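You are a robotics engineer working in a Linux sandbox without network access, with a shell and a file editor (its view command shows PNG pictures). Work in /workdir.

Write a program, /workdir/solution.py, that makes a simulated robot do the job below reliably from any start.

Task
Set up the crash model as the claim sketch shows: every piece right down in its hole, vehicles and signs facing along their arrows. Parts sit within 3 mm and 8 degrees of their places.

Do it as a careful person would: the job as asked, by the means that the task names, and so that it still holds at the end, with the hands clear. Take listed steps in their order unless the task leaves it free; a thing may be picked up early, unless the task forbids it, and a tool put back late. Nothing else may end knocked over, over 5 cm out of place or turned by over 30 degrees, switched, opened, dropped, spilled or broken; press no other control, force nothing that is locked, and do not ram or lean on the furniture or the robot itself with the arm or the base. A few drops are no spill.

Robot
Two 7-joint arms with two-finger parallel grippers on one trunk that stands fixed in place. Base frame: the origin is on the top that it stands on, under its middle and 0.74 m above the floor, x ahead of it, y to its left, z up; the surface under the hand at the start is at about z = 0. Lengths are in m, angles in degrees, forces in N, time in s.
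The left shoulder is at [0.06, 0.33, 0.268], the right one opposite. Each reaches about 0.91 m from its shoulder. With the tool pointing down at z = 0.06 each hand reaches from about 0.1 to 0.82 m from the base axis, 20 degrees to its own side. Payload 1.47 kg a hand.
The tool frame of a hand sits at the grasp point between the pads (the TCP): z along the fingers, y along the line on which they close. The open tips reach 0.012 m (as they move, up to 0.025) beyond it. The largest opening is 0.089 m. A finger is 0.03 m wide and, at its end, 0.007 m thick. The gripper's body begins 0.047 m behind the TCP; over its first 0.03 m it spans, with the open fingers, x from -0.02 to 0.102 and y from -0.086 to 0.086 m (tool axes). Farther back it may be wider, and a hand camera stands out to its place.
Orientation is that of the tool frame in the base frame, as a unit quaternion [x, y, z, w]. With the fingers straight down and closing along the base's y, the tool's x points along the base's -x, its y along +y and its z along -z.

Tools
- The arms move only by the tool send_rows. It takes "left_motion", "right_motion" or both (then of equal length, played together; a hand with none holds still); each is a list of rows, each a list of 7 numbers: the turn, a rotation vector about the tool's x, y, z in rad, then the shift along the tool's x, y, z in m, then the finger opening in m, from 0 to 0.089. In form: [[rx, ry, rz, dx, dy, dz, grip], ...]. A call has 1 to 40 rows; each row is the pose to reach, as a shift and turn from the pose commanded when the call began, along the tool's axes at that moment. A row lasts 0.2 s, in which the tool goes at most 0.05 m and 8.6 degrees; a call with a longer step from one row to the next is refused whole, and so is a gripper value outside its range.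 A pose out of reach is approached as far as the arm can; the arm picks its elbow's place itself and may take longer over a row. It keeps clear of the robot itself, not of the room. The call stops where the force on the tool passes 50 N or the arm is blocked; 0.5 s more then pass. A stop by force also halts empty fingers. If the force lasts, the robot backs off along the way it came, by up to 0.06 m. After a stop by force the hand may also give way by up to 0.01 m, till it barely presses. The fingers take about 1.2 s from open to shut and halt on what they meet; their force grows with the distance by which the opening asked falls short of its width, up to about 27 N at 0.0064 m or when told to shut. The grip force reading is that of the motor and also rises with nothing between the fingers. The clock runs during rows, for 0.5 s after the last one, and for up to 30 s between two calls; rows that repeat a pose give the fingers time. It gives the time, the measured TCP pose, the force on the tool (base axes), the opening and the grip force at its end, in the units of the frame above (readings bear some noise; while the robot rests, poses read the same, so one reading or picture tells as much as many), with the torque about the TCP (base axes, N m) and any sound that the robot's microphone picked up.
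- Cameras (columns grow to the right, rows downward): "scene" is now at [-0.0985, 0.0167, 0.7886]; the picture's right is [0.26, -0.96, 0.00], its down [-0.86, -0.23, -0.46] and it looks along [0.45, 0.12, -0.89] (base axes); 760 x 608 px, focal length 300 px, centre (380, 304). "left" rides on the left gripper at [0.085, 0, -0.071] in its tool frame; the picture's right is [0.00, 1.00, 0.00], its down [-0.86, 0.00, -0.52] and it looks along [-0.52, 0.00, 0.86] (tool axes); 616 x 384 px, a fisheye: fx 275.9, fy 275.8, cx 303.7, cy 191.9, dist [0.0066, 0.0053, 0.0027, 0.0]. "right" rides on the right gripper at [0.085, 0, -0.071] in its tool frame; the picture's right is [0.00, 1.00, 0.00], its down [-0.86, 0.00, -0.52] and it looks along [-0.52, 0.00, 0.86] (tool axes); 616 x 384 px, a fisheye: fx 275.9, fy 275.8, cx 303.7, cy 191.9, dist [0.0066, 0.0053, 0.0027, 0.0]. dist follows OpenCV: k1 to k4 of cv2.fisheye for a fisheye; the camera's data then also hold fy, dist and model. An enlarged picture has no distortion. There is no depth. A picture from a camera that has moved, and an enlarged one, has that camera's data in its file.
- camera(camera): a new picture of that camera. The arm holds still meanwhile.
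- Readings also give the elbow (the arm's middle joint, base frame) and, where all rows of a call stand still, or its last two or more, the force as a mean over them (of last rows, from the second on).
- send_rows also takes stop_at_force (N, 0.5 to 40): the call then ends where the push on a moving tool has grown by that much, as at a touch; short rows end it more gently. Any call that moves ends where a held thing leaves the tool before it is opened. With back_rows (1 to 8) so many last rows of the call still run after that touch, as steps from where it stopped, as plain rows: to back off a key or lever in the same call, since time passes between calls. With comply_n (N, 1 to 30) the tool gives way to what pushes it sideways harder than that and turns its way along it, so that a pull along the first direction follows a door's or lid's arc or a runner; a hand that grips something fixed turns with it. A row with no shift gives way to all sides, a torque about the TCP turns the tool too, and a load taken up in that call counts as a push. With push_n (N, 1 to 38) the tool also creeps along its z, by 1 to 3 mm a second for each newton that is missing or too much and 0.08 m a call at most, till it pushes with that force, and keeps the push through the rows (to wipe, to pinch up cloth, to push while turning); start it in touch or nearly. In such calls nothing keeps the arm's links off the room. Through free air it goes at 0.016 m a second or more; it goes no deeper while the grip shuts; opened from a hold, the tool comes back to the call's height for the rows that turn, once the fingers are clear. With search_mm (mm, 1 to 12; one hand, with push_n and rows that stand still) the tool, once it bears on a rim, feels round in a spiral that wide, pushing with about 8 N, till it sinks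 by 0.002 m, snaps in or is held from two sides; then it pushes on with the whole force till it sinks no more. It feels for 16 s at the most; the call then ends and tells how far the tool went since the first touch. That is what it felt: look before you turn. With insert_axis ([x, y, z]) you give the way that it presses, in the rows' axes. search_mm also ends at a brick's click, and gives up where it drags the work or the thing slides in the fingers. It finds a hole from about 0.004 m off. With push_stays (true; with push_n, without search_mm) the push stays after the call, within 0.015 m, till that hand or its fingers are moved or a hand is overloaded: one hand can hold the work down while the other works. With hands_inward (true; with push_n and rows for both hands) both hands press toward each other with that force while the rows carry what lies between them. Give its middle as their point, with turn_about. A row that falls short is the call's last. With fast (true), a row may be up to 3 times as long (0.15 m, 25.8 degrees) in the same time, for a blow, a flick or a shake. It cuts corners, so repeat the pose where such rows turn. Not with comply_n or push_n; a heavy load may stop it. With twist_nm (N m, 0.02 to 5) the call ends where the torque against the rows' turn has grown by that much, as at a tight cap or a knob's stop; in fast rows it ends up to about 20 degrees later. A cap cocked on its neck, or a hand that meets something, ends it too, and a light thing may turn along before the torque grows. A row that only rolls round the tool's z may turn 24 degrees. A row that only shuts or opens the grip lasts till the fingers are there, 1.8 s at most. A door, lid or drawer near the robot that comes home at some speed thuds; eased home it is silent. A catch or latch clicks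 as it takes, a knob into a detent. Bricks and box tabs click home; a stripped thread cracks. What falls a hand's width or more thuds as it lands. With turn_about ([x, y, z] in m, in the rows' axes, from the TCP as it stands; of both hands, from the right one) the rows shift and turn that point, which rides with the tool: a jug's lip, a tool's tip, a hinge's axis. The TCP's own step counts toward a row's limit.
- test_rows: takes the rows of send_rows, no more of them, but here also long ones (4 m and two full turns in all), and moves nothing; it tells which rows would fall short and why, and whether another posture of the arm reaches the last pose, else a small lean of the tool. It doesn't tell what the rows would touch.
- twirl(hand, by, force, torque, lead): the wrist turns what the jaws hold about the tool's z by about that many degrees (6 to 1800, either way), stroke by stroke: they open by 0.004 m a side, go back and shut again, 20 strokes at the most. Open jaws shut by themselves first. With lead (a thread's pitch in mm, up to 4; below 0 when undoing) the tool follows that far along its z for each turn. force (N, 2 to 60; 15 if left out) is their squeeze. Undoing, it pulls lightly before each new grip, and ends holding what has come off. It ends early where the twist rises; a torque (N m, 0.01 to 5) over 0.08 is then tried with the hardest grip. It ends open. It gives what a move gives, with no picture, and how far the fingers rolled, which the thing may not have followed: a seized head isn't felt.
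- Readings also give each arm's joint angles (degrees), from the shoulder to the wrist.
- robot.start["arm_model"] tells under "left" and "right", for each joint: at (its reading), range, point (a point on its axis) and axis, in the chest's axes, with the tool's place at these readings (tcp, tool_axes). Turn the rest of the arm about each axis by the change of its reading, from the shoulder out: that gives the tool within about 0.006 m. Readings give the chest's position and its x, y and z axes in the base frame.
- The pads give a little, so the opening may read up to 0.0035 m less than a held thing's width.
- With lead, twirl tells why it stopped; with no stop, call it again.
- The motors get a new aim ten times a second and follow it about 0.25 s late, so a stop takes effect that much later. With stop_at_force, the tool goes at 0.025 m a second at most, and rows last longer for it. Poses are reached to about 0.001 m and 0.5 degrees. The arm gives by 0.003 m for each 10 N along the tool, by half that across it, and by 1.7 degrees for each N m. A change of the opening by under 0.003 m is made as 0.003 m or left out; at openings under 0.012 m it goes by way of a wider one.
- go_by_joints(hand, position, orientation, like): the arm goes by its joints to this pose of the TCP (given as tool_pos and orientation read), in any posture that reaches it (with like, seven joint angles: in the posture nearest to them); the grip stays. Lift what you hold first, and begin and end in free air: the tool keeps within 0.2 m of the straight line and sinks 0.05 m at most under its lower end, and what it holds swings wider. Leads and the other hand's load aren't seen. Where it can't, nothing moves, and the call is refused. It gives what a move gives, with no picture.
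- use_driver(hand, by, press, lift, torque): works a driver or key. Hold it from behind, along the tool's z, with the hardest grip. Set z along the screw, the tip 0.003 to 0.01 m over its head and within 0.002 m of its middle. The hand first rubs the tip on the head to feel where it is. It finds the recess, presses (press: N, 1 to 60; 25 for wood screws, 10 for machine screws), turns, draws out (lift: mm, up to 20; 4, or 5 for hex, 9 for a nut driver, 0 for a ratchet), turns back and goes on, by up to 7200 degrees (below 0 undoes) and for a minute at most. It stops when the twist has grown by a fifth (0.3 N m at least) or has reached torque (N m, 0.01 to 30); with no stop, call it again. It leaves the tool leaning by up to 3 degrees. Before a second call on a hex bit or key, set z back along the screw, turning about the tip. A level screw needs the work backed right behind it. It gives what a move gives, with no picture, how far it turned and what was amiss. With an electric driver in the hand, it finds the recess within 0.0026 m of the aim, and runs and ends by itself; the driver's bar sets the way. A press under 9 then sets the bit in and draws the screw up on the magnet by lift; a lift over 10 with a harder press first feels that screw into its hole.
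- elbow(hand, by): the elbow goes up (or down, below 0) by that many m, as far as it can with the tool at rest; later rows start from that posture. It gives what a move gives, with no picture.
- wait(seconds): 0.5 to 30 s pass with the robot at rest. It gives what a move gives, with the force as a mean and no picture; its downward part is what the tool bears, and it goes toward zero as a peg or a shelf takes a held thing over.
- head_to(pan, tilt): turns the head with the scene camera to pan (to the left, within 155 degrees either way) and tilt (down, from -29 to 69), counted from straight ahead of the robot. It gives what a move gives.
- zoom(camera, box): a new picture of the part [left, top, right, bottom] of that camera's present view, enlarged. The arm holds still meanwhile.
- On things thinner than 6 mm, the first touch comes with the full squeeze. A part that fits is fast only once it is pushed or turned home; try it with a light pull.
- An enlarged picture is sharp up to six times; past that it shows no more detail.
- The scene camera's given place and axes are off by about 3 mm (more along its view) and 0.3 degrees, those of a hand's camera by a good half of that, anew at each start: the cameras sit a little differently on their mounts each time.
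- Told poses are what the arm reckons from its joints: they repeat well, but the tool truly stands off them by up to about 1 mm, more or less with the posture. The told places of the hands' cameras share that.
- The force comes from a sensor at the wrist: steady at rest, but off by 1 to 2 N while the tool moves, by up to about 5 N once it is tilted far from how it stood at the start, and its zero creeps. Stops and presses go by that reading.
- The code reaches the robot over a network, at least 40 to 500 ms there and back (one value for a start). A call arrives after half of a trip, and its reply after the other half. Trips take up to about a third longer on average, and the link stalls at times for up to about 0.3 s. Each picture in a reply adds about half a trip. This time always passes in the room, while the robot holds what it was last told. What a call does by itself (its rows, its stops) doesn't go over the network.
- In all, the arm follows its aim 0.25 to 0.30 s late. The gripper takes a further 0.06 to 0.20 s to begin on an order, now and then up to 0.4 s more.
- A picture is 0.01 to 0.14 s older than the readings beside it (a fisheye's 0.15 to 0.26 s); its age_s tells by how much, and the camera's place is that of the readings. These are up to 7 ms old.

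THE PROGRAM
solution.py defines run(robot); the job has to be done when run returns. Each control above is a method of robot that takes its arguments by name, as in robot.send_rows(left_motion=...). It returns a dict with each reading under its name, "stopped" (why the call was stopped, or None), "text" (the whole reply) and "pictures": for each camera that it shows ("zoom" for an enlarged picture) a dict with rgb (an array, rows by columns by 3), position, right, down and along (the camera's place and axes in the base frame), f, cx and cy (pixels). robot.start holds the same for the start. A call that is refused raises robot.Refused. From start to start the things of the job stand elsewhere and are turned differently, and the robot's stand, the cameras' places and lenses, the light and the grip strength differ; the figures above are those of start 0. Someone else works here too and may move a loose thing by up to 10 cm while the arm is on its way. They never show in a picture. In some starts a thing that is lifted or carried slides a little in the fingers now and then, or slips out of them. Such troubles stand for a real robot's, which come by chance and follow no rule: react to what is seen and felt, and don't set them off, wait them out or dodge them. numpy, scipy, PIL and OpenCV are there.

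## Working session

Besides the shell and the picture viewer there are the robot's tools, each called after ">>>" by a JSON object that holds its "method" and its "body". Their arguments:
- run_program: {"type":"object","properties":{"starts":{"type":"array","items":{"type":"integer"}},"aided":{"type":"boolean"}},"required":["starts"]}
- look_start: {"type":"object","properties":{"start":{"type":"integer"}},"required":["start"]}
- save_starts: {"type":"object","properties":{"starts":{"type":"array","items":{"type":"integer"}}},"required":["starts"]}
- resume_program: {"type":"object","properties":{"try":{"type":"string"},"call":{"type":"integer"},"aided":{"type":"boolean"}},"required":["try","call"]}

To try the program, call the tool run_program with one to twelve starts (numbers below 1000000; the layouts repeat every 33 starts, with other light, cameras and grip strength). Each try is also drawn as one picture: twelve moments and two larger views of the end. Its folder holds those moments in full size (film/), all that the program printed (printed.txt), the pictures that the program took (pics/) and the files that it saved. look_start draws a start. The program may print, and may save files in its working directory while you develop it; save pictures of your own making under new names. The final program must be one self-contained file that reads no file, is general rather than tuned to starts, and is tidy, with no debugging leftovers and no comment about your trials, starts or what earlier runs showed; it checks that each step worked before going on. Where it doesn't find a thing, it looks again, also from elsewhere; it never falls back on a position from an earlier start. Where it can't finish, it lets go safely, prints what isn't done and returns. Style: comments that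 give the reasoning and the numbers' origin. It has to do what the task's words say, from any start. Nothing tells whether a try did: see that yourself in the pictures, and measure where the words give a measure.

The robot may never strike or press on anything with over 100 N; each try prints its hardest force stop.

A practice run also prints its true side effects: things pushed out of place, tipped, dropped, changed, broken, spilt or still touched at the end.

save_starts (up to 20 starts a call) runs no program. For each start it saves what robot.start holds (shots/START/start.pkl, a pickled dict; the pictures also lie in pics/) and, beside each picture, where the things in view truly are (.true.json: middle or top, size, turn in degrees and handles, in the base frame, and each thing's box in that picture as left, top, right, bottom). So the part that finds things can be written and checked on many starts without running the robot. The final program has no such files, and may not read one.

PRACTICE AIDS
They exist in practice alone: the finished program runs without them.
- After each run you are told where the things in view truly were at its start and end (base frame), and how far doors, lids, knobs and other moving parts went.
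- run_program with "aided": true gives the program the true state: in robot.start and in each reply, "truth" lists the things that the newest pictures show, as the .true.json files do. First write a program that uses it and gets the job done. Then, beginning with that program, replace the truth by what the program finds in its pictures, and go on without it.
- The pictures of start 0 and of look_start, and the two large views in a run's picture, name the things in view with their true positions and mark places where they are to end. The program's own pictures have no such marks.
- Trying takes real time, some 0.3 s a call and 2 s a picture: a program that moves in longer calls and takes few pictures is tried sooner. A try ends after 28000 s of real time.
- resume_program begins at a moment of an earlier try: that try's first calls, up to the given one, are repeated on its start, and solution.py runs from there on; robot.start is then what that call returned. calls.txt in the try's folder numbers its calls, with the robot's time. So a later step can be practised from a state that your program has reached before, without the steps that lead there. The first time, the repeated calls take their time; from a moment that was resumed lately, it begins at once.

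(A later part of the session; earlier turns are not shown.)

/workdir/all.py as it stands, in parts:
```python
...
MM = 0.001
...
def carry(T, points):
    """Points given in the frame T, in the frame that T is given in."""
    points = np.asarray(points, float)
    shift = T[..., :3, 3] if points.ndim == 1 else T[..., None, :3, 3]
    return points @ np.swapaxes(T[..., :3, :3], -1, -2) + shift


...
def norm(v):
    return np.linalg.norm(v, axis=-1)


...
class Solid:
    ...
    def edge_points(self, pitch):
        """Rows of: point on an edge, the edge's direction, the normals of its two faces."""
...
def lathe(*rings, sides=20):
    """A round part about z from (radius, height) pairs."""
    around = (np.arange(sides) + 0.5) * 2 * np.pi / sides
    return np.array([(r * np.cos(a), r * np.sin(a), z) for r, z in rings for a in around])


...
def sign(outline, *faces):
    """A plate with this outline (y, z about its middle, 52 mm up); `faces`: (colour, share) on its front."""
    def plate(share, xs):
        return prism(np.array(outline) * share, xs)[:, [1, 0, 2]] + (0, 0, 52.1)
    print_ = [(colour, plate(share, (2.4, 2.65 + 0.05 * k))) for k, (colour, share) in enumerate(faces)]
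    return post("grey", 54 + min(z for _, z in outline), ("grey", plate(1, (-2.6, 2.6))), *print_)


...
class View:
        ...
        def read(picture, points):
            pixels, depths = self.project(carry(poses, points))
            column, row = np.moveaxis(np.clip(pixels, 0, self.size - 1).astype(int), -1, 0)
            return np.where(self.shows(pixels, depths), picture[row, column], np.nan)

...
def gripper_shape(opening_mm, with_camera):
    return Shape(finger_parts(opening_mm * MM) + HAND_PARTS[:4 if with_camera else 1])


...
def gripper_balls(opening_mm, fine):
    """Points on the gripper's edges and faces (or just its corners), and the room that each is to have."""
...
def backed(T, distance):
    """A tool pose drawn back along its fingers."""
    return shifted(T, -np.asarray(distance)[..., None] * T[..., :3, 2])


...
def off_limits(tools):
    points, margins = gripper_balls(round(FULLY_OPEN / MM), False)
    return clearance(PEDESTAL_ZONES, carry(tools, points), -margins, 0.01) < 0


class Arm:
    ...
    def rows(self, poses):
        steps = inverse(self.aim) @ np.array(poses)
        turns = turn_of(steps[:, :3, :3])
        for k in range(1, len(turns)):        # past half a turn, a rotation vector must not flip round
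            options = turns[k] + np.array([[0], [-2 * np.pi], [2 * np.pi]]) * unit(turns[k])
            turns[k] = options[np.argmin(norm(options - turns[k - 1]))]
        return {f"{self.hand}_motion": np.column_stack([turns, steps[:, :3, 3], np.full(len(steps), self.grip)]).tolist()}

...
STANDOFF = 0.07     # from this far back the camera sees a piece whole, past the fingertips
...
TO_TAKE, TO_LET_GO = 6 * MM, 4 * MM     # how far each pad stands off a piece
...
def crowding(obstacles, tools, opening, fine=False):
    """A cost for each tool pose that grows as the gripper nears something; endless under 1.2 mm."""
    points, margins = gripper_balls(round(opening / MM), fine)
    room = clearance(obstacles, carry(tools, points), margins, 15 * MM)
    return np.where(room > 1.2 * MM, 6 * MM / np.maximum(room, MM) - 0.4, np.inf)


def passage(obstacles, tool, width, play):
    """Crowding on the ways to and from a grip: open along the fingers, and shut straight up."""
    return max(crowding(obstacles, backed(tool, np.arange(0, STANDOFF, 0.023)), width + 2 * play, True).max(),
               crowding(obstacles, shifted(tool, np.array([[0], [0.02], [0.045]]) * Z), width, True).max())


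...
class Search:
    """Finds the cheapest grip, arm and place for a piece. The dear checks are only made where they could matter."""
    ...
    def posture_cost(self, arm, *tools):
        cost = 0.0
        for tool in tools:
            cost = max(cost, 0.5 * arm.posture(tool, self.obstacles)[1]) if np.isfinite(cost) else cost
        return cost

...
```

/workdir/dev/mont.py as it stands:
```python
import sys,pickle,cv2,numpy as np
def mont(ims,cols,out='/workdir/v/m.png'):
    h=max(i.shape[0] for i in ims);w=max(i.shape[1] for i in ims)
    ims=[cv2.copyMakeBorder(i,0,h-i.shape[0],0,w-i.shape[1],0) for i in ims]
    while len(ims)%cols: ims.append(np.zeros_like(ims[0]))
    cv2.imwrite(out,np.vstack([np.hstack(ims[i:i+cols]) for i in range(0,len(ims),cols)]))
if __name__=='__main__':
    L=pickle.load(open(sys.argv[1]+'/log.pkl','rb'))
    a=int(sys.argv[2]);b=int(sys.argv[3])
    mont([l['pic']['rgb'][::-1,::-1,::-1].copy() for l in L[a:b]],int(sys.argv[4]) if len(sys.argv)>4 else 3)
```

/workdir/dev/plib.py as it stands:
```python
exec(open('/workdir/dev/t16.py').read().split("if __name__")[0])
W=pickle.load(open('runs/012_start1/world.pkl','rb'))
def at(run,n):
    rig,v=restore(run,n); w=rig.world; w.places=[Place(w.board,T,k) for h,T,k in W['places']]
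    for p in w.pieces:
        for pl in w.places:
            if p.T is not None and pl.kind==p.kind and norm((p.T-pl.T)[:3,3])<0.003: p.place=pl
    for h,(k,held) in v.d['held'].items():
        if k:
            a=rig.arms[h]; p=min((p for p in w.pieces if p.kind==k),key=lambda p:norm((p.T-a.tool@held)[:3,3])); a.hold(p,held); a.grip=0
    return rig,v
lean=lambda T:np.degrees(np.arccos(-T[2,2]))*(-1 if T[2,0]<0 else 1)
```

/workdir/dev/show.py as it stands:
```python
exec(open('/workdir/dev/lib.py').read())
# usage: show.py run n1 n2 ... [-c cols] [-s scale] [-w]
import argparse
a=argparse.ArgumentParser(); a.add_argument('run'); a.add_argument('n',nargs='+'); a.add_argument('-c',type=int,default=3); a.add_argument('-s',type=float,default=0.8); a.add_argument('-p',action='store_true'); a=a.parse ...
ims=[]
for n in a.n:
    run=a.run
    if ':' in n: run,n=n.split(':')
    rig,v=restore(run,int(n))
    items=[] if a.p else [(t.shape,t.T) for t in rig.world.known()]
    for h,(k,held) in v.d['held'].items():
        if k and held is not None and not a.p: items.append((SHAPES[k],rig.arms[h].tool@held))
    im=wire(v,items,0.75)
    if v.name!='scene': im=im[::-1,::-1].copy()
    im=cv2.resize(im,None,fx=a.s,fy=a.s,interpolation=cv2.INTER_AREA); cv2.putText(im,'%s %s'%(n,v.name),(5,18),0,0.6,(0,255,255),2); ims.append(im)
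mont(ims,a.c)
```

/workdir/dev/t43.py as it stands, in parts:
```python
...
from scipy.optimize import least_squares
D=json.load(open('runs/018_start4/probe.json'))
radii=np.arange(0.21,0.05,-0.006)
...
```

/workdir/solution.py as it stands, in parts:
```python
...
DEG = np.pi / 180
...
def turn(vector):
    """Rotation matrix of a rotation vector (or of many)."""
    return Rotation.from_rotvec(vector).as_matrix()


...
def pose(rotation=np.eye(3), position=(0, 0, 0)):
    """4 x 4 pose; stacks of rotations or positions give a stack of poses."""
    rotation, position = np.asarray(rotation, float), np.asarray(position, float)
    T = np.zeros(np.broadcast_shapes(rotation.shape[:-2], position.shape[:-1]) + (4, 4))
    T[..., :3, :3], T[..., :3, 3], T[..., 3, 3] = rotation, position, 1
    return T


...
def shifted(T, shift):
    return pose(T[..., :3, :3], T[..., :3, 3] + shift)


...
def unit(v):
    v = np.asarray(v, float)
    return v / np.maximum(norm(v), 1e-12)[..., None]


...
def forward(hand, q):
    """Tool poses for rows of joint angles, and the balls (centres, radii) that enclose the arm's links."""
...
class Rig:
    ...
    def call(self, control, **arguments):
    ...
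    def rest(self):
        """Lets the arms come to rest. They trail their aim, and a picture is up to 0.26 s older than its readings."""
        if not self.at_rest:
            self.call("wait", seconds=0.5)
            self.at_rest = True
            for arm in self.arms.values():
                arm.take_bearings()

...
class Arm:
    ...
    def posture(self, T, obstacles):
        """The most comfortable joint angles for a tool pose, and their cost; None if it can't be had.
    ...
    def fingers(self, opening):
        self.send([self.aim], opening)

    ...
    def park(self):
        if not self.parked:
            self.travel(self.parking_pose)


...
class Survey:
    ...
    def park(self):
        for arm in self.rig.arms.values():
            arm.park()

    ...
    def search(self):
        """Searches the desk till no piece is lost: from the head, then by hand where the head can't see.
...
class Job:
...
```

```bash
cd /workdir && ls runs/020_start4/film | head -20; python dev/show.py 020_start4 122 123 -c 2 -s 0.9
```

```text
00_0s.png
01_44s.png
02_122s.png
03_177s.png
04_245s.png
05_383s.png
06_540s.png
07_827s.png
08_968s.png
09_1132s.png
10_1393s.png
11_1587s.png
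```

View /workdir/runs/020_start4/film.png

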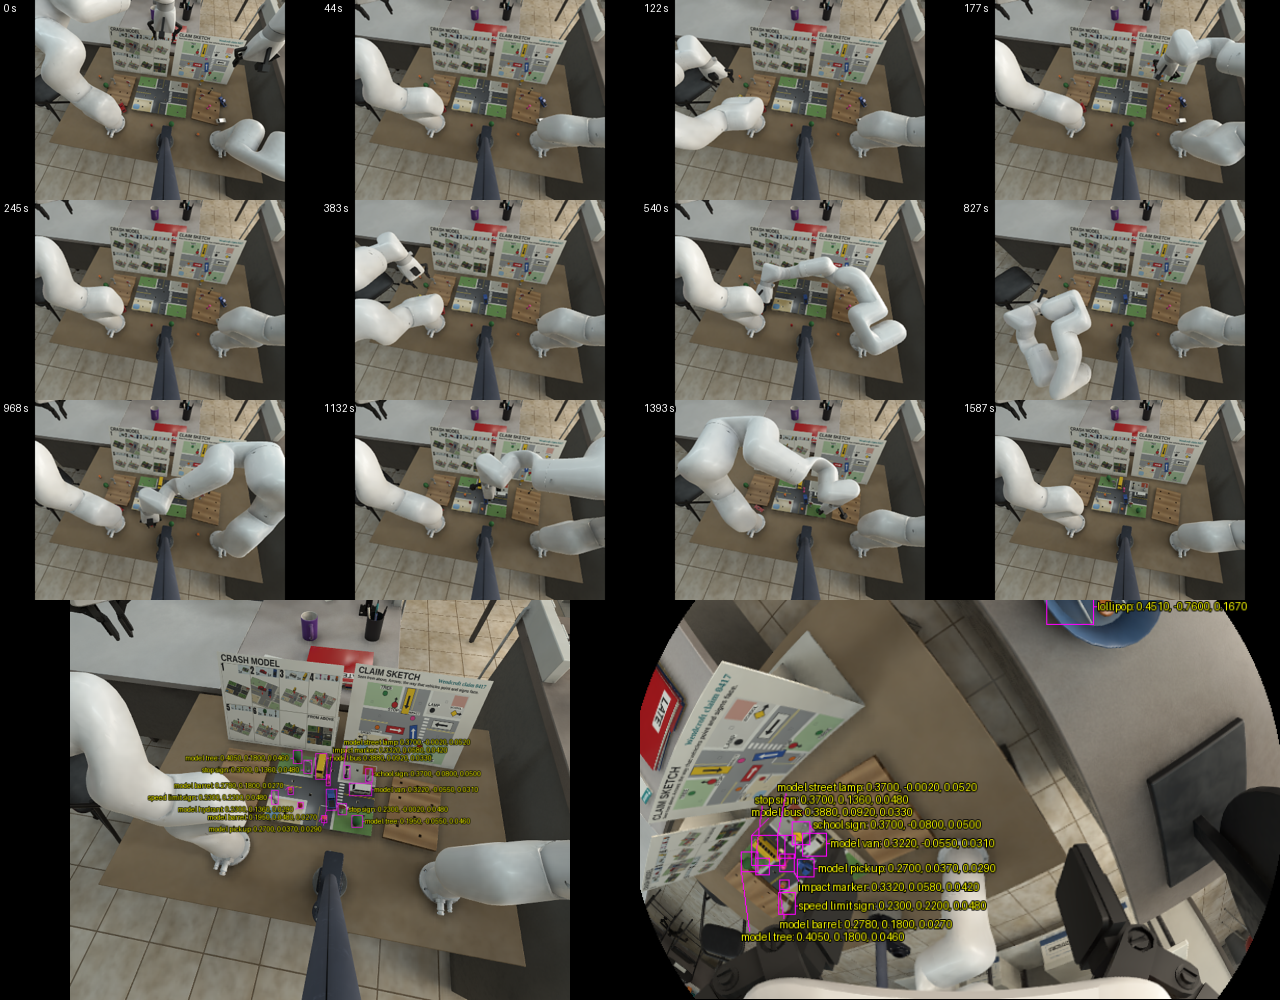

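```bash
cd /workdir && cat > dev/t49.py <<'E'
exec(open('/workdir/dev/plib.py').read())
def table(run,n):
    rig,v=at(run,n); w=rig.world; p=w.pieces[0]; print(run,p.T.round(2),p.centre)
    for o in w.pieces:
        if norm(o.centre-p.centre)<0.2: print('  ',o.kind,(o.centre*1000).round())
    print('  holders',[ (h.T[:3,3]*1000).round() for h in w.holders])
    s=Search(rig,p); L,R=rig.arms['left'],rig.arms['right']; rows={}
    for g,grip in enumerate(s.grips):
        if abs(grip.axes[1,1])<0.9 or grip.width<0.02: continue
        ax=p.T[:3,:3]@grip.axes; key=(round(np.degrees(np.arctan2(ax[:,2]@p.T[:3,0],-ax[:,2]@p.T[:3,2]))),int(np.sign(grip.axes[1,1])))
        for k,G in enumerate(grip.poses):
            T=p.T@G
            if off_limits(T): ch='o'
            elif not np.isfinite(crowding(s.obstacles,T[None],grip.width+12*MM))[0]: ch='c'
            elif not np.isfinite(passage(s.obstacles,T,grip.width,TO_TAKE)): ch='p'
            else:
                l,r=(np.isfinite(s.posture_cost(a,T,backed(T,STANDOFF))) for a in (L,R))
                ch='B' if l and r else 'L' if l else 'R' if r else '.'
            rows.setdefault(key,{}).setdefault(ch,[]).append(grip.costs[k])
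    for key in sorted(rows): print('  pitch %4d flip %2d'%key,{c:(len(x),round(float(min(x)),1)) for c,x in rows[key].items()})
    return rig,s,p
if __name__=='__main__':
    table('020_start4',72); table('020_start30',33)
E
python dev/t49.py
```

```text
020_start4 [[ 0.73 -0.57 -0.37  0.17]
 [ 0.62  0.79  0.02  0.31]
 [ 0.28 -0.25  0.93  0.01]
 [ 0.    0.    0.    1.  ]] [0.167 0.308 0.016]
   car [167. 308.  16.]
   van [221. 362.  35.]
   bus [187. 497.  14.]
   stop sign [337. 311.  46.]
  holders [array([ 281., -243.,   18.]), array([302., 369.,  18.])]
  pitch  -80 flip -1 {'o': (98, 0.9), 'c': (42, 5.0)}
  pitch  -80 flip  1 {'o': (98, 0.9), 'c': (42, 5.0)}
  pitch  -70 flip -1 {'o': (114, 0.6), 'c': (50, 5.0)}
  pitch  -70 flip  1 {'o': (114, 0.6), 'c': (50, 5.0)}
  pitch  -60 flip -1 {'o': (133, 0.5), 'c': (58, 5.0)}
  pitch  -60 flip  1 {'o': (163, 0.5), 'c': (28, 5.0)}
  pitch  -50 flip -1 {'o': (135, 0.4), 'c': (69, 5.0)}
  pitch  -50 flip  1 {'o': (204, 0.4)}
  pitch  -40 flip -1 {'o': (136, 0.4), 'c': (66, 5.0)}
  pitch  -40 flip  1 {'o': (202, 0.4)}
  pitch  -30 flip -1 {'o': (169, 0.5), 'c': (34, 5.0)}
  pitch  -30 flip  1 {'o': (203, 0.5)}
  pitch  -20 flip -1 {'o': (189, 0.6)}
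  pitch  -20 flip  1 {'o': (189, 0.6)}
  pitch  -10 flip -1 {'o': (176, 0.5)}
  pitch  -10 flip  1 {'o': (176, 0.5)}
  pitch    0 flip -1 {'o': (187, 0.5)}
  pitch    0 flip  1 {'o': (187, 0.5)}
  pitch   10 flip -1 {'o': (167, 0.5)}
  pitch   10 flip  1 {'o': (167, 0.5)}
  pitch   20 flip -1 {'o': (182, 0.6)}
  pitch   20 flip  1 {'o': (182, 0.6)}
  pitch   30 flip -1 {'o': (197, 0.5)}
  pitch   30 flip  1 {'o': (197, 0.5)}
  pitch   40 flip -1 {'o': (194, 0.4)}
  pitch   40 flip  1 {'o': (194, 0.4)}
  pitch   50 flip -1 {'o': (196, 0.4)}
  pitch   50 flip  1 {'o': (196, 0.4)}
020_start30 [[ 0.1  -0.99  0.    0.14]
 [ 0.99  0.1  -0.    0.28]
 [ 0.    0.    1.    0.01]
 [ 0.    0.    0.    1.  ]] [0.143 0.276 0.016]
   car [143. 276.  16.]
   bus [166. 436.  14.]
  holders [array([ 341., -296.,   18.]), array([339., 334.,  18.])]
  pitch  -60 flip -1 {'o': (191, 0.5)}
  pitch  -60 flip  1 {'o': (191, 0.5)}
  pitch  -50 flip -1 {'o': (204, 0.4)}
  pitch  -50 flip  1 {'o': (204, 0.4)}
  pitch  -40 flip -1 {'o': (202, 0.4)}
  pitch  -40 flip  1 {'o': (202, 0.4)}
  pitch  -30 flip -1 {'o': (203, 0.5)}
  pitch  -30 flip  1 {'o': (203, 0.5)}
  pitch  -20 flip -1 {'o': (189, 0.6)}
  pitch  -20 flip  1 {'o': (189, 0.6)}
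  pitch  -10 flip -1 {'o': (176, 0.5)}
  pitch  -10 flip  1 {'o': (176, 0.5)}
  pitch    0 flip -1 {'o': (187, 0.5)}
  pitch    0 flip  1 {'o': (187, 0.5)}
  pitch   10 flip -1 {'o': (167, 0.5)}
  pitch   10 flip  1 {'o': (167, 0.5)}
  pitch   20 flip -1 {'o': (182, 0.6)}
  pitch   20 flip  1 {'o': (180, 0.6), '.': (1, 7.7), 'p': (1, 6.6)}
  pitch   30 flip -1 {'o': (197, 0.5)}
  pitch   30 flip  1 {'o': (191, 0.5), 'R': (1, 6.9), 'c': (5, 5.6)}
  pitch   40 flip -1 {'o': (188, 0.4), 'c': (6, 5.2)}
  pitch   40 flip  1 {'o': (188, 0.4), 'c': (6, 5.2)}
  pitch   50 flip -1 {'o': (190, 0.4), 'c': (6, 5.1)}
  pitch   50 flip  1 {'o': (190, 0.4), 'c': (6, 5.1)}
  pitch   60 flip -1 {'o': (182, 0.5), 'c': (2, 5.5)}
  pitch   60 flip  1 {'o': (182, 0.5), 'c': (2, 5.5)}
```

```bash
cd /workdir && cp solution.py dev/solution_020.py && cat > dev/probe_body2.py <<'E'


def run(robot):
    import pickle
    job = Job(robot)
    rig = job.rig
    for arm in rig.arms.values():
        arm.line(shifted(arm.aim, np.array([-0.05, 0, 0.12])))
    job.survey.park()
    rig.rest()
    out = []
    rng = np.random.default_rng(1)

    def probe(hand, centre, phi, z, R, tag, r0=0.24):
        arm = rig.arms[hand]
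        out_dir = turn(Z * phi * DEG) @ X
        radii = np.arange(r0, 0.02, -0.012)[:24]
        line = [pose(R, np.array([*centre, z]) + r * out_dir) for r in radii]
        q, _ = arm.posture(line[0], [])
        if q is None:
            return False
        way = forward(hand, np.linspace(arm.joints, q, 15)[1:])[0]
        try:
            text = rig.call("test_rows", **arm.rows([*way, *line]))["text"]
        except Setback as e:
            text = "REFUSED " + str(e)
        out.append(dict(tag=tag, hand=hand, centre=centre, phi=phi, z=z, line=np.array(line), q=q, text=text, n=len(way), gap=arm.gap))
        if len(out) % 50 == 0:
            pickle.dump(out, open("probe.pkl", "wb"))
        return True

    def axes(phi, delta, lean, roll):
        return turn(Z * (phi + delta) * DEG) @ turn(Y * lean * DEG) @ np.diag([1, -1, -1]) @ turn(Z * roll * DEG)

    for opening in (0.089, 0.036, 0.0):
        for arm in rig.arms.values():
            arm.fingers(opening)
        rig.rest()
        for hand, phi in (("right", -90), ("right", -45), ("right", 0), ("left", 0), ("left", 45)):
            for delta, lean, roll in ((0, 0, 90), (0, 0, 270), (0, 40, 90), (0, 40, 270), (0, 40, 0), (0, 40, 180), (60, 40, 0), (-60, 40, 0)):
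                probe(hand, (0.06, 0.33), phi, 0.025, axes(phi, delta, lean, roll), "open")
    for arm in rig.arms.values():
        arm.fingers(0.036)
    rig.rest()
    for z in np.arange(0.02, 0.42, 0.02):
        for phi in (-90, -60, -30, 0):
            for roll in (0, 180):
                if probe("right", (0.06, 0.33), phi, z, axes(phi, 0, 75, roll), "profile"):
                    break
    count = 0
    while count < 330:
        hand = ("left", "right")[rng.integers(2)]
        phi = rng.uniform(-135, 110 if hand == "left" else 20)
        count += probe(hand, (0.06, 0.33), phi, rng.uniform(0.015, 0.16), axes(phi, rng.uniform(-110, 110), rng.uniform(0, 65), rng.uniform(0, 360)), "pedestal")
    count = 0
    while count < 300:
        phi = rng.uniform(-70, 100)
        lean = rng.uniform(0, 85)
        delta = rng.uniform(-180, 180)
        count += probe("left", (0, 0), phi, rng.uniform(0.015, 0.2), axes(phi, delta, lean, rng.uniform(0, 360)), "mast",
                       0.26 + 0.25 * max(0, -np.cos(delta * DEG)) * np.sin(lean * DEG))
    pickle.dump(out, open("probe.pkl", "wb"))
    print(len(out))
E
cat solution.py dev/probe_body2.py > /tmp/s.py && cp /tmp/s.py solution.py && python -c "compile(open('solution.py').read(),'s','exec')"
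```

```text
(no output)
```

>>> {"method": "run_program", "body": {"starts": [4], "aided": true}}

```text
start 4: the program ran to its end; ended at 154 s after 785 calls; force stops 0; side effects: none; picture: runs/021_start4/film.png
truly, at the start (base frame, m): model pickup middle [0.323, -0.349, 0.019], turned 37.0 degrees; model car middle [0.167, 0.309, 0.016], turned 40.0 degrees; model bus middle [0.188, 0.496, 0.014], turned 165.0 degrees; model van middle [0.185, -0.334, 0.021], turned -71.0 degrees; model barrel middle [0.379, 0.552, 0.016], turned -63.0 degrees; model barrel middle [0.074, -0.19, 0.016], turned -165.0 degrees; model hydrant middle [0.083, 0.096, 0.018], turned 149.0 degrees; impact marker middle [0.256, -0.247, 0.04], turned -96.0 degrees; stop sign middle [0.321, -0.196, 0.046], turned -96.0 degrees; stop sign middle [0.339, 0.311, 0.046], turned -90.0 degrees; speed limit sign middle [0.339, 0.421, 0.046], turned -90.0 degrees; school sign middle [0.444, -0.195, 0.039], turned -94.0 degrees; model street lamp middle [0.375, -0.257, 0.05], turned -96.0 degrees; model tree middle [0.104, -0.024, 0.035], turned 154.0 degrees; model tree middle [0.3, 0.464, 0.035], turned 159.0 degrees; leaflet middle [0.568, 0.268, 0.133], turned -90.0 degrees
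truly, at the end (base frame, m): model pickup middle [0.323, -0.349, 0.019], turned 37.0 degrees; model car middle [0.167, 0.309, 0.016], turned 40.0 degrees; model bus middle [0.188, 0.496, 0.014], turned 165.0 degrees; model van middle [0.185, -0.334, 0.021], turned -71.0 degrees; model barrel middle [0.379, 0.552, 0.016], turned -63.0 degrees; model barrel middle [0.074, -0.19, 0.016], turned -165.0 degrees; model hydrant middle [0.083, 0.096, 0.018], turned 149.0 degrees; impact marker middle [0.256, -0.247, 0.04], turned -96.0 degrees; stop sign middle [0.321, -0.196, 0.046], turned -96.0 degrees; stop sign middle [0.339, 0.311, 0.046], turned -90.0 degrees; speed limit sign middle [0.339, 0.421, 0.046], turned -90.0 degrees; school sign middle [0.444, -0.195, 0.039], turned -94.0 degrees; model street lamp middle [0.375, -0.257, 0.05], turned -96.0 degrees; model tree middle [0.104, -0.024, 0.035], turned 154.0 degrees; model tree middle [0.3, 0.464, 0.035], turned 159.0 degrees; lollipop middle [0.451, -0.76, 0.167], turned 0.0 degrees
764
```

```bash
cd /workdir && cp dev/solution_020.py solution.py && cat > dev/t50.py <<'E'
exec(open('/workdir/dev/lib.py').read())
import re,collections
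D=pickle.load(open('runs/021_start4/probe.pkl','rb'))
for d in D:
    m=re.search(r'\(row (\d+): ([^;]*); short by ([\d.]+) m and ([\d.]+)',d['text']); d['T']=None; d['why']='ok' if 'REFUSED' not in d['text'] else 'ref'
    if m:
        k=int(m.group(1))-1-d['n']; d['why']=m.group(2); d['k']=k; d['deg']=float(m.group(4)); d['short']=float(m.group(3))
        if k>=1:
            back=unit((d['line'][0]-d['line'][1])[:3,3]); d['T']=shifted(d['line'][k],back*d['short']); d['r']=norm(d['T'][:2,3]-d['centre'])
if __name__=='__main__':
    print(collections.Counter((d['tag'],d['why'],d['T'] is not None) for d in D))
    O=[d for d in D if d['tag']=='open']; n=len(O)//3
    for j in range(3): print('%.3f'%O[j*n]['gap'],' '.join('%4s'%('%.0f'%(d['r']*1000) if d['T'] is not None else '-') for d in O[j*n:(j+1)*n]))
    for phi in (-90,-60,-30,0):
        print(phi,' '.join('%.0f:%s%s'%(d['z']*1000,'%.0f'%(d['r']*1000) if d['T'] is not None else '-','B' if 'body' in d['why'] else 'A' if 'other' in d['why'] else '?') for d in D if d['tag']=='profile' and d['phi']==phi))
E
python dev/t50.py
```

```text
Counter({('mast', "the arm would meet the robot's body", True): 231, ('pedestal', "the arm would meet the robot's body", True): 227, ('open', "the arm would meet the robot's body", True): 64, ('pedestal', 'the arm would meet the other arm', True): 61, ('mast', 'ok', False): 54, ('profile', 'the arm would meet the other arm', True): 26, ('pedestal', "the arm would meet the robot's body", False): 20, ('profile', "the arm would meet the robot's body", True): 18, ('open', 'the arm would meet the other arm', True): 13, ('open', "the arm would meet the robot's body", False): 13, ('pedestal', 'joint 2, 4 at its end (1 is at the shoulder)', True): 11, ('pedestal', 'joint 4 at its end (1 is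 at the shoulder)', True): 6, ('mast', 'the arm would meet the other arm', True): 5, ('pedestal', 'the arm would meet the other arm', False): 3, ('mast', "the arm would meet the robot's body", False): 3, ('mast', 'joint 4 at its end (1 is at the shoulder)', True): 2, ('pedestal', 'joint 4, 7 at its end (1 is at the shoulder)', True): 1, ('pedestal', 'the arm is stretched', True): 1, ('mast', 'joint 1 at its end (1 is at the shoulder)', True): 1, ('mast', 'joint 2, 4 at its end (1 is at the shoulder)', True): 1, ('mast', 'joint 3, 5 at its end (1 is at the shoulder)', True): 1, ('mast', 'joint 6 at its end (1 is at the shoulder)', True): 1, ('mast', 'joint 7 at its end (1 is at the shoulder)', True): 1})
0.089  173  173    -    -    -    -    -  165  165  126  126   82   99  129  123  169  169  132  132  132   81  105  134  133  127  127   84  105  126  130
0.036  173  173    -    -    -    -  102  153  153  112  112   90   98  110  105  153  153  110  120  120   94  105  113  113  114  114   93  105  107  111
0.000  173  173    -    -    -    -   96  153  153   93   93   88   98  105   88  151  140  103   99   99   97  105  105  103   94   94   93  105   92  106
-90 340:163A 360:161A 380:158A 400:153A
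-60 20:80B 40:103B 60:103B 80:104B 100:98B 120:91B 140:92B 160:91B 180:85B 200:98A 220:148A 240:160A 260:164A 280:165A 300:166A 320:167A 340:160A 360:155A 380:150A 400:144A
-30 20:85B 40:108B 60:108B 80:108B 100:103B 120:96B 140:96B 160:96B 180:92B 200:90A 220:105A 240:122A 260:126A 280:123A 300:120A 320:117A 340:123A 360:129A 380:126A 400:121A
0 
```

```bash
cd /workdir && cat > dev/t51.py <<'E'
exec(open('/workdir/dev/t50.py').read().split("if __name__")[0])
import matplotlib; matplotlib.use('Agg'); import matplotlib.pyplot as plt
E
python dev/t51.py 2>&1 | tail -1; cat > dev/t51.py <<'E'
exec(open('/workdir/dev/t50.py').read().split("if __name__")[0])
def skin(gap):
    pts,room=gripper_balls(round(gap/MM),True)
    shank=np.vstack([lathe((40,z),sides=16)*MM for z in (-160,-180,-200)])
    return np.vstack([pts,shank]),np.concatenate([room,np.full(len(shank),0.007)])
B=[d for d in D if 'body' in d['why'] and d['T'] is not None and d['deg']<1 and d['short']<0.0125]
if __name__=='__main__':
    for name,sel in (('ped',[d for d in B if d['tag']!='mast']),('mast',[d for d in B if d['tag']=='mast'])):
        # envelope: union of all gripper points at contact poses is free space (up to margin)
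        P=np.vstack([carry(d['T'],skin(d['gap'])[0]) for d in sel]); c=np.array(sel[0]['centre'])
        r=norm(P[:,:2]-c); a=np.degrees(np.arctan2(*(P[:,:2]-c).T[::-1]))
        print(name,len(sel)); az=np.arange(-135,121,15); print('    ',' '.join('%4d'%x for x in az))
        for z in np.arange(0,0.34,0.015):
            print('%4d'%(z*1000),' '.join('%4s'%('%.0f'%(r[m].min()*1000) if m.any() and r[m].min()<0.2 else '-') for x in az for m in [(np.abs(a-x)<5)&(np.abs(P[:,2]-z)<0.0075)]))
E
python dev/t51.py
```

```text
ModuleNotFoundError: No module named 'matplotlib'
ped 264
     -135 -120 -105  -90  -75  -60  -45  -30  -15    0   15   30   45   60   75   90  105  120
   0    -    -   94   73   61   67   61   74   76   84   81   80   71   79  103   94  114    -
  15    -    -   75   68   58   67   58   67   71   76   71   70   68   70   80  100  104  154
  30    -    -   70   65   57   71   57   71   75   79   75   74   72   73   76   67   84   96
  45    -    -   71   65   70   75   77   78   84   84   84   82   80   76   76   71   78   94
  60    -    -   74   78   74   75   78   71   83   85   83   84   82   78   72   69   68   76
  75    -    -   74   76   66   70   79   76   78   85   78   78   83   78   66   74   72   78
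  90    -    -   69   71   69   69   68   77   81   79   80   83   80   73   75   69   67   75
 105    -   98   72   73   71   70   67   70   70   74   80   79   72   73   79   68   65   72
 120    -   82   76   76   65   65   63   66   70   74   79   73   71   73   70   72   68   63
 135  148   85   75   67   64   71   67   70   70   69   70   70   69   70   74   68   68   71
 150  113   91   72   69   68   76   66   68   72   72   75   71   74   73   78   72   71   75
 164  116   81   66   62   62   67   62   68   67   68   80   80   74   71   73   71   74   72
 180  121   79   73   72   70   76   66   64   68   68   66   64   74   69   64   71   72   71
 195   83   74   73   72   73   71   69   68   69   66   70   62   62   71   64   71   65   74
 210   83   70   67   67   71   70   55   58   65   67   60   66   63   72   62   63   61   58
 224  143   73   71   65   62   70   59   62   64   75   60   65   66   72   64   67   62   59
 240  138   90   73   74   67   67   61   60   67   60   66   65   69   67   66   66   57   58
 255  138   91   75   87   68   73   80   72   69   70   73   66   83   66   68   71   77   86
 270    -   91   86   88   73   75   77   74   70   80   79   76   84   83   62   69   78  100
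 285    -   98   95   95   93   86   93   86   78   87   91   79   92  120   77   75   86  105
 300    -  100   98  105  116  104   96   90   92   90   96   95  101  115   86   82   86  113
 315    -  102   99  107  129  111  108   92   93   96   96   96  159  118   93   90  107  121
 329    -  104  102  108  136  122  129  116   94   98  104   96  101  155   94   82   86  118
mast 194
     -135 -120 -105  -90  -75  -60  -45  -30  -15    0   15   30   45   60   75   90  105  120
   0    -    -    -    -    -   81   52   58   54   49   58   58   86   88    -    -    -    -
  15    -    -    -    -    -   45   48   45   42   52   53   57   88   84   91    -    -    -
  30    -    -    -    -   56   53   44   51   55   54   52   55   55   55   97    -    -    -
  45    -    -    -   74   61   53   43   36   45   49   52   52   57   57   58    -    -    -
  60    -    -   73   66   47   47   39   35   34   34   34   42   59   51   67    -    -    -
  75   40   37   31   48   38   32   32   35   33   30   34   34   38   42   44   73   50   34
  90   57   49   37   41   34   33   33   24   33   30   27   28   33   33   39   32   37   31
 105   33   27   32   43   23   23   20   19   18   18   18   18   21   24   32   27   25   14
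 120   40   33   40   30   18   18   15   13   12   12   12   13   11   13   20   15   17   25
 135    -    -   28   25   18   15   14   12   12    9   10   15   15   16   15   14   19   26
 150    -   30   17   16   12   13   10    7    6    5    5    7    5    6   11    9    6   36
 164   10   14   17    9    6    7    4    5    8    4    4    1    3    4    2    4    3   11
 180    8   18    6    7    4    3    1    1    4    4    3    3    3    2    3    3   12   11
 195    0    1    2    6    4    5    7    4    4    3    1    9    4    2    4    4    7   16
 210   11    5    1    4    3    6    3    5    5    4    4    2    4    2    4    5    3    3
 224    2    6    5    7    1    3    1    4    0    4    5    3    4    6    3    2    7    4
 240   10    7    4    1    2    8    4    2    3    5    8    5    3    1    5    2    2    1
 255   11   11    7   11    5    3    7    4    8    5    2    5    9    9    8    4    4    1
 270   16    9    2    4   12    7    7    3    7    7    4    8    3    8    3    6    8    7
 285    5    2    2    7    6    9   10    7    7    3    6   19   10    5    9    4   18    7
 300    7    7    6   10   19   13    7   11    7    6    9   10   13   10   10    6   27    5
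 315    9   31    8   16    1   26   13   19   16    5    9    7   12    9    8   14    7   18
 329   11   18   23    2    8   26   21    9    7   15    5   10   23    5   21    5   12    8
```

```bash
cd /workdir && cat > dev/t52.py <<'E'
exec(open('/workdir/dev/t51.py').read().split("if __name__")[-2].split('\n',1)[1].join([open('/workdir/dev/t50.py').read().split("if __name__")[0],'']))
from scipy.optimize import least_squares
S=[d for d in B if d['tag']!='mast']
# old probe too
radii=np.arange(0.21,0.05,-0.006)
for d in json.load(open('runs/018_start4/probe.json')):
    hand,c,phi,lean,delta,roll,grip=d['case']; m=re.search(r'\(row (\d+): ([^;]*); short by ([\d.]+) m and ([\d.]+)',d['text'])
    if not m or 'body' not in m.group(2) or grip>0.05 or c[0]==0: continue
    k=int(m.group(1))-1-d['n']
    if k<1 or float(m.group(4))>1 or float(m.group(3))>0.0065: continue
    R=turn(Z*(phi+delta)*DEG)@turn(Y*lean*DEG)@np.diag([1,-1,-1])@turn(Z*roll*DEG)
    S.append(dict(T=pose(R,np.array([*c,0.025])+(radii[k]+float(m.group(3)))*(turn(Z*phi*DEG)@X)),gap=0.089,hand=hand,tag='old',phi=phi))
names=['pad','back','l1','l2','l3','l4','palm','bump','cam','brkt','shank']
@lru_cache(None)
def groups(g):
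    so=gripper_shape(g,True).solids
    G=[np.vstack([s.edge_points(6*MM)[:,:3] for s in so[2*i:2*i+2]]) for i in range(6)]+[s.edge_points(6*MM)[:,:3] for s in so[12:]]
    G.append(np.vstack([lathe((40,z),sides=24)*MM for z in (-160,-180,-200,-220)]))
    return G
PS=[[carry(d['T'],g)-(0.06,0.33,0) for g in groups(round(d['gap']/MM))] for d in S]
PS=[[g[np.argsort(norm(g[:,:2]))[:40]] if len(g)>=40 else np.resize(g,(40,3)) for g in P] for P in PS]; PS=np.array(PS)/MM
def zone(p,P):
    x,r,z,r2,x2=p[:5]
    a=norm(P-(x,0,z))-r
    b=norm(P[...,:2]-(x2,0))-r2
    return np.minimum(a,b)
def parts(p): return zone(p,PS).min(2)-np.concatenate([[0],p[5:]])
def res(p): return parts(p).min(1)
if __name__=='__main__':
  for hand in ('right','left','both'):
    m=np.array([d['hand']==hand or hand=='both' for d in S])
    r=least_squares(lambda p:np.concatenate([res(p)[m],0.05*p[5:]]),[10,75,60,70,1]+[0.1]*10,loss='soft_l1',f_scale=1.5,diff_step=None,x_scale=1)
    e=res(r.x)[m]; print(hand,m.sum(),r.x[:5].round(1),dict(zip(names[1:],r.x[5:].round(1).tolist()))); print('  ',np.percentile(e,[0,5,25,50,75,90,95,100]).round(1),collections.Counter(names[k] for k in parts(r.x)[m].argmin(1)))
  e=res(r.x); k=parts(r.x).argmin(1)
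  for i in np.argsort(-np.abs(e))[:45]:
    P=PS[i,k[i]]; j=zone(r.x,P).argmin(); d=S[i]
    print(d['hand'],d['tag'],'phi %.0f'%d['phi'],'e %.0f'%e[i],names[k[i]],P[j].round(),'z',d['T'][:3,2].round(1),'x',d['T'][:3,0].round(1),np.degrees(d['q']).round() if 'q' in d else '')
E
python dev/t52.py
```

```text
right 134 [16.9 69.9 60.5 69.9  0. ] {'back': 0.8, 'l1': -0.9, 'l2': -1.1, 'l3': -9.5, 'l4': 2.1, 'palm': -5.1, 'bump': 0.5, 'cam': -6.1, 'brkt': 0.0, 'shank': 0.0}
   [-13.   -3.7  -1.6   0.    1.3   3.3   5.4 114.4] Counter({'pad': 71, 'l4': 27, 'back': 14, 'cam': 11, 'bump': 4, 'l2': 4, 'palm': 3})
left 367 [16.8 71.  57.8 70.   1.2] {'back': 1.2, 'l1': -9.9, 'l2': -2.2, 'l3': -5.8, 'l4': 1.6, 'palm': -5.3, 'bump': 0.6, 'cam': -4.4, 'brkt': -0.0, 'shank': -0.0}
   [-11.7  -5.1  -2.2  -0.1   1.9   5.1   8.3  63.4] Counter({'pad': 148, 'l4': 79, 'cam': 70, 'bump': 32, 'back': 25, 'palm': 9, 'l2': 4})
both 501 [16.7 70.8 58.5 69.9  0.7] {'back': 1.1, 'l1': -5.2, 'l2': -2.0, 'l3': -2.4, 'l4': 1.9, 'palm': -5.6, 'bump': 1.0, 'cam': -4.4, 'brkt': -0.0, 'shank': -0.0}
   [-15.   -4.9  -2.   -0.    1.9   4.5   6.9 112.8] Counter({'pad': 223, 'l4': 117, 'cam': 81, 'bump': 36, 'back': 34, 'palm': 10})
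right pedestal phi -73 e 113 cam [ -26. -176.  116.] z [ 0.4  0.6 -0.7] x [-0.7  0.7  0.1] [104.  29.   0. 155.  46. -52. -75.]
right old phi -45 e 76 bump [  67. -135.   90.] z [ 0.5  0.5 -0.7] x [ 0.7 -0.7  0. ] 
right pedestal phi -58 e 75 l4 [  79. -124.  137.] z [ 0.3  0.4 -0.8] x [ 0.9 -0.2  0.3] [100.  21.  -6. 135.  93. -20.   6.]
left pedestal phi -39 e 64 pad [110. -78. 148.] z [-0.7  0.1 -0.7] x [-0.7  0.3  0.7] [-77. -94.  74. 126.  47. 139. 117.]
left pedestal phi 110 e 40 bump [-59.  94. 135.] z [ 0.1 -0.1 -1. ] x [ 0.3  1.  -0.1] [-51. -44. -73. 165. -53.  53.   0.]
left pedestal phi 103 e 39 cam [-27. 101. 193.] z [ 0.3  0.  -1. ] x [ 0.6 -0.8  0.2] [162. -96.  65. 158.  71. 122. 129.]
left pedestal phi 22 e 37 bump [ 84.  69. 169.] z [ 0.3 -0.3 -0.9] x [0.9 0.4 0.1] [-111.  -76.   72.  168.   83.  103.  -78.]
left pedestal phi 2 e 21 cam [71. 58. 95.] z [ 0.1 -0.4 -0.9] x [-0.8  0.4 -0.3] [-86. -65.  72. 169.  80.  90.  72.]
left pedestal phi 56 e 19 cam [40. 76. 90.] z [-0.1  0.  -1. ] x [-0.8 -0.6  0.1] [   8.  -30.  -75.  168.  -63.   40. -153.]
left old phi -45 e 18 bump [ 46. -77. 106.] z [ 0.3  0.3 -0.9] x [ 0.7 -0.7  0. ] 
left pedestal phi 103 e 18 l4 [-50.  74.  91.] z [ 0.2 -0.1 -1. ] x [-1.   0.2 -0.2] [-114.  -11.    6.  166.   17.   36.   45.]
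left old phi 90 e 15 bump [-67.  53.  70.] z [ 0.9 -0.  -0.4] x [ 0.  1. -0.] 
right profile phi -60 e -15 pad [ 46. -36.  27.] z [-0.5  0.8 -0.3] x [ 0.1 -0.2 -1. ] [ 49.  34.   0. 137. 107.  72.   9.]
left old phi 90 e 15 bump [ 21.  83. 106.] z [-0.4  0.  -0.9] x [-0.  1.  0.] 
left pedestal phi -49 e 14 bump [ 40. -75. 172.] z [ 0.1  0.4 -0.9] x [ 0.7 -0.7 -0.2] [ 66. -15.  -5. 159. -19.  57.  30.]
left pedestal phi -22 e 13 l4 [ 85.  11. 170.] z [-0.2 -0.1 -1. ] x [ 0.8  0.5 -0.2] [-14. -36.  32. 164.  30.  60.  24.]
left pedestal phi -26 e 12 l4 [ 85.  -9. 155.] z [-0.2 -0.2 -1. ] x [-0.7 -0.7  0.2] [ -12.  -32.   30.  165.   33.   57. -144.]
left old phi 45 e 12 bump [ 79.  39. 100.] z [-0.3  0.3 -0.9] x [0.7 0.7 0. ] 
left pedestal phi -10 e -11 cam [ 43. -34. 214.] z [-0.2 -0.  -1. ] x [-0.9 -0.3  0.2] [  28.  -27.  -21.  158.   -6.   61. -147.]
left old phi 0 e 11 bump [ 83. -23. 103.] z [-0.   0.4 -0.9] x [1. 0. 0.] 
left pedestal phi 7 e -10 cam [ 40. -38. 206.] z [-0.2  0.1 -1. ] x [-0.7 -0.7  0.1] [   6.  -30.  -10.  160.  -10.   61. -135.]
left pedestal phi 61 e 10 cam [ 36.  67. 142.] z [-0.1 -0.1 -1. ] x [-0.7 -0.7  0.1] [-121.  -55.   73.  164.   56.   63.  126.]
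left old phi 90 e 9 bump [-48.  63.  94.] z [ 0.7 -0.  -0.7] x [-0.  1. -0.] 
left pedestal phi -47 e -9 cam [ 47. -34. 213.] z [-0.1  0.4 -0.9] x [-0.2  0.9  0.4] [ 19. -17.  35. 152.   1.  65. 156.]
left pedestal phi -77 e 9 l4 [ 69. -48.  97.] z [-0.9 -0.  -0.5] x [ 0.5 -0.1 -0.9] [ 40.  10.   1. 147.  38.  77.   9.]
left old phi 0 e 8 bump [ 80.   0. 121.] z [-0.4  0.  -0.9] x [ 0.9  0.  -0.4] 
left old phi 90 e 8 cam [-32.  66.  89.] z [ 0.7 -0.  -0.7] x [ 0. -1.  0.] 
right pedestal phi -69 e -8 cam [ 64. -34.  58.] z [-0.6 -0.4 -0.7] x [-0.2  0.9 -0.4] [ 63.  41.   5.  96.  20.  83. -36.]
left pedestal phi 13 e -8 bump [ 60.  19. 224.] z [-0.1 -0.2 -1. ] x [ 1.   0.1 -0.1] [-23. -31.   4. 160.  10.  62. -21.]
left pedestal phi 91 e -8 cam [-17.  55. 233.] z [-0.5 -0.1 -0.9] x [-0.7 -0.6  0.4] [-100.  -25.   30.  161.  -14.   58.  153.]
right open phi -45 e -8 pad [ 47. -42.  16.] z [-0.5  0.5 -0.8] x [ 0.5 -0.5 -0.6] [ 56.  28.   4. 122.  67.  41.  48.]
left pedestal phi -61 e 8 pad [ 35. -73.  35.] z [-0.2  0.4 -0.9] x [0.3 0.9 0.3] [ 85.  -2. -24. 154.  -2.  52. 135.]
right pedestal phi -100 e -8 l4 [ 26. -59. 120.] z [-0.7 -0.  -0.7] x [-0.6  0.3  0.7] [  63.   16.   13.  128.   48.   63. -120.]
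left pedestal phi 74 e 7 cam [34. 65. 97.] z [-0.4  0.2 -0.9] x [-0.2 -1.  -0.1] [-96.  32.  62. 153. 112. -58. 105.]
left pedestal phi 91 e -7 cam [-29.  50. 238.] z [-0.2 -0.  -1. ] x [-0.7 -0.7  0.2] [-143.  -77.   65.  163.   51.   78.  102.]
left pedestal phi 6 e -7 bump [ 63. -12. 222.] z [-0.2  0.2 -0.9] x [ 0.9  0.3 -0.1] [  5. -27.  -0. 158. -14.  64.  30.]
left pedestal phi 3 e -7 cam [ 54.  24. 216.] z [-0.1  0.1 -1. ] x [-0.9  0.4  0.1] [-45. -55.  48. 163.  34.  67. 126.]
right old phi -90 e 7 pad [-24. -73.  41.] z [-0.3  0.3 -0.9] x [0.7 0.7 0. ] 
left pedestal phi 42 e 7 pad [63. 57. 84.] z [-0.8  0.2 -0.5] x [-0.5 -0.6  0.6] [ -32.   12.   16.  136.  -28.   89. -150.]
left pedestal phi -14 e 7 cam [ 58. -45. 266.] z [-0.4  0.7 -0.7] x [-0.6  0.4  0.7] [ 138.  -93.  -74.  127.  -50.  146. -114.]
left pedestal phi -2 e 7 cam [ 69.  24. 180.] z [-0.1 -0.  -1. ] x [-0.9  0.5  0.1] [-65. -72.  66. 162.  59.  84. 105.]
left old phi -45 e 6 cam [ 71. -40.  87.] z [-0.3 -0.3 -0.9] x [-0.7  0.7  0. ] 
right pedestal phi -19 e 6 cam [ 68. -25. 140.] z [ 0.1  0.4 -0.9] x [-0.7  0.7  0.2] [ 69.  30.  -0. 115.   3.  11. -66.]
left pedestal phi 30 e -6 bump [ 65.  11. 188.] z [-0.1  0.5 -0.8] x [0.9 0.3 0.1] [ 67. -78. -64. 166. -76. 114.  72.]
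left old phi 90 e 6 pad [48. 65. 33.] z [-0.  -0.9 -0.4] x [ 0.  -0.4  0.9] 
```

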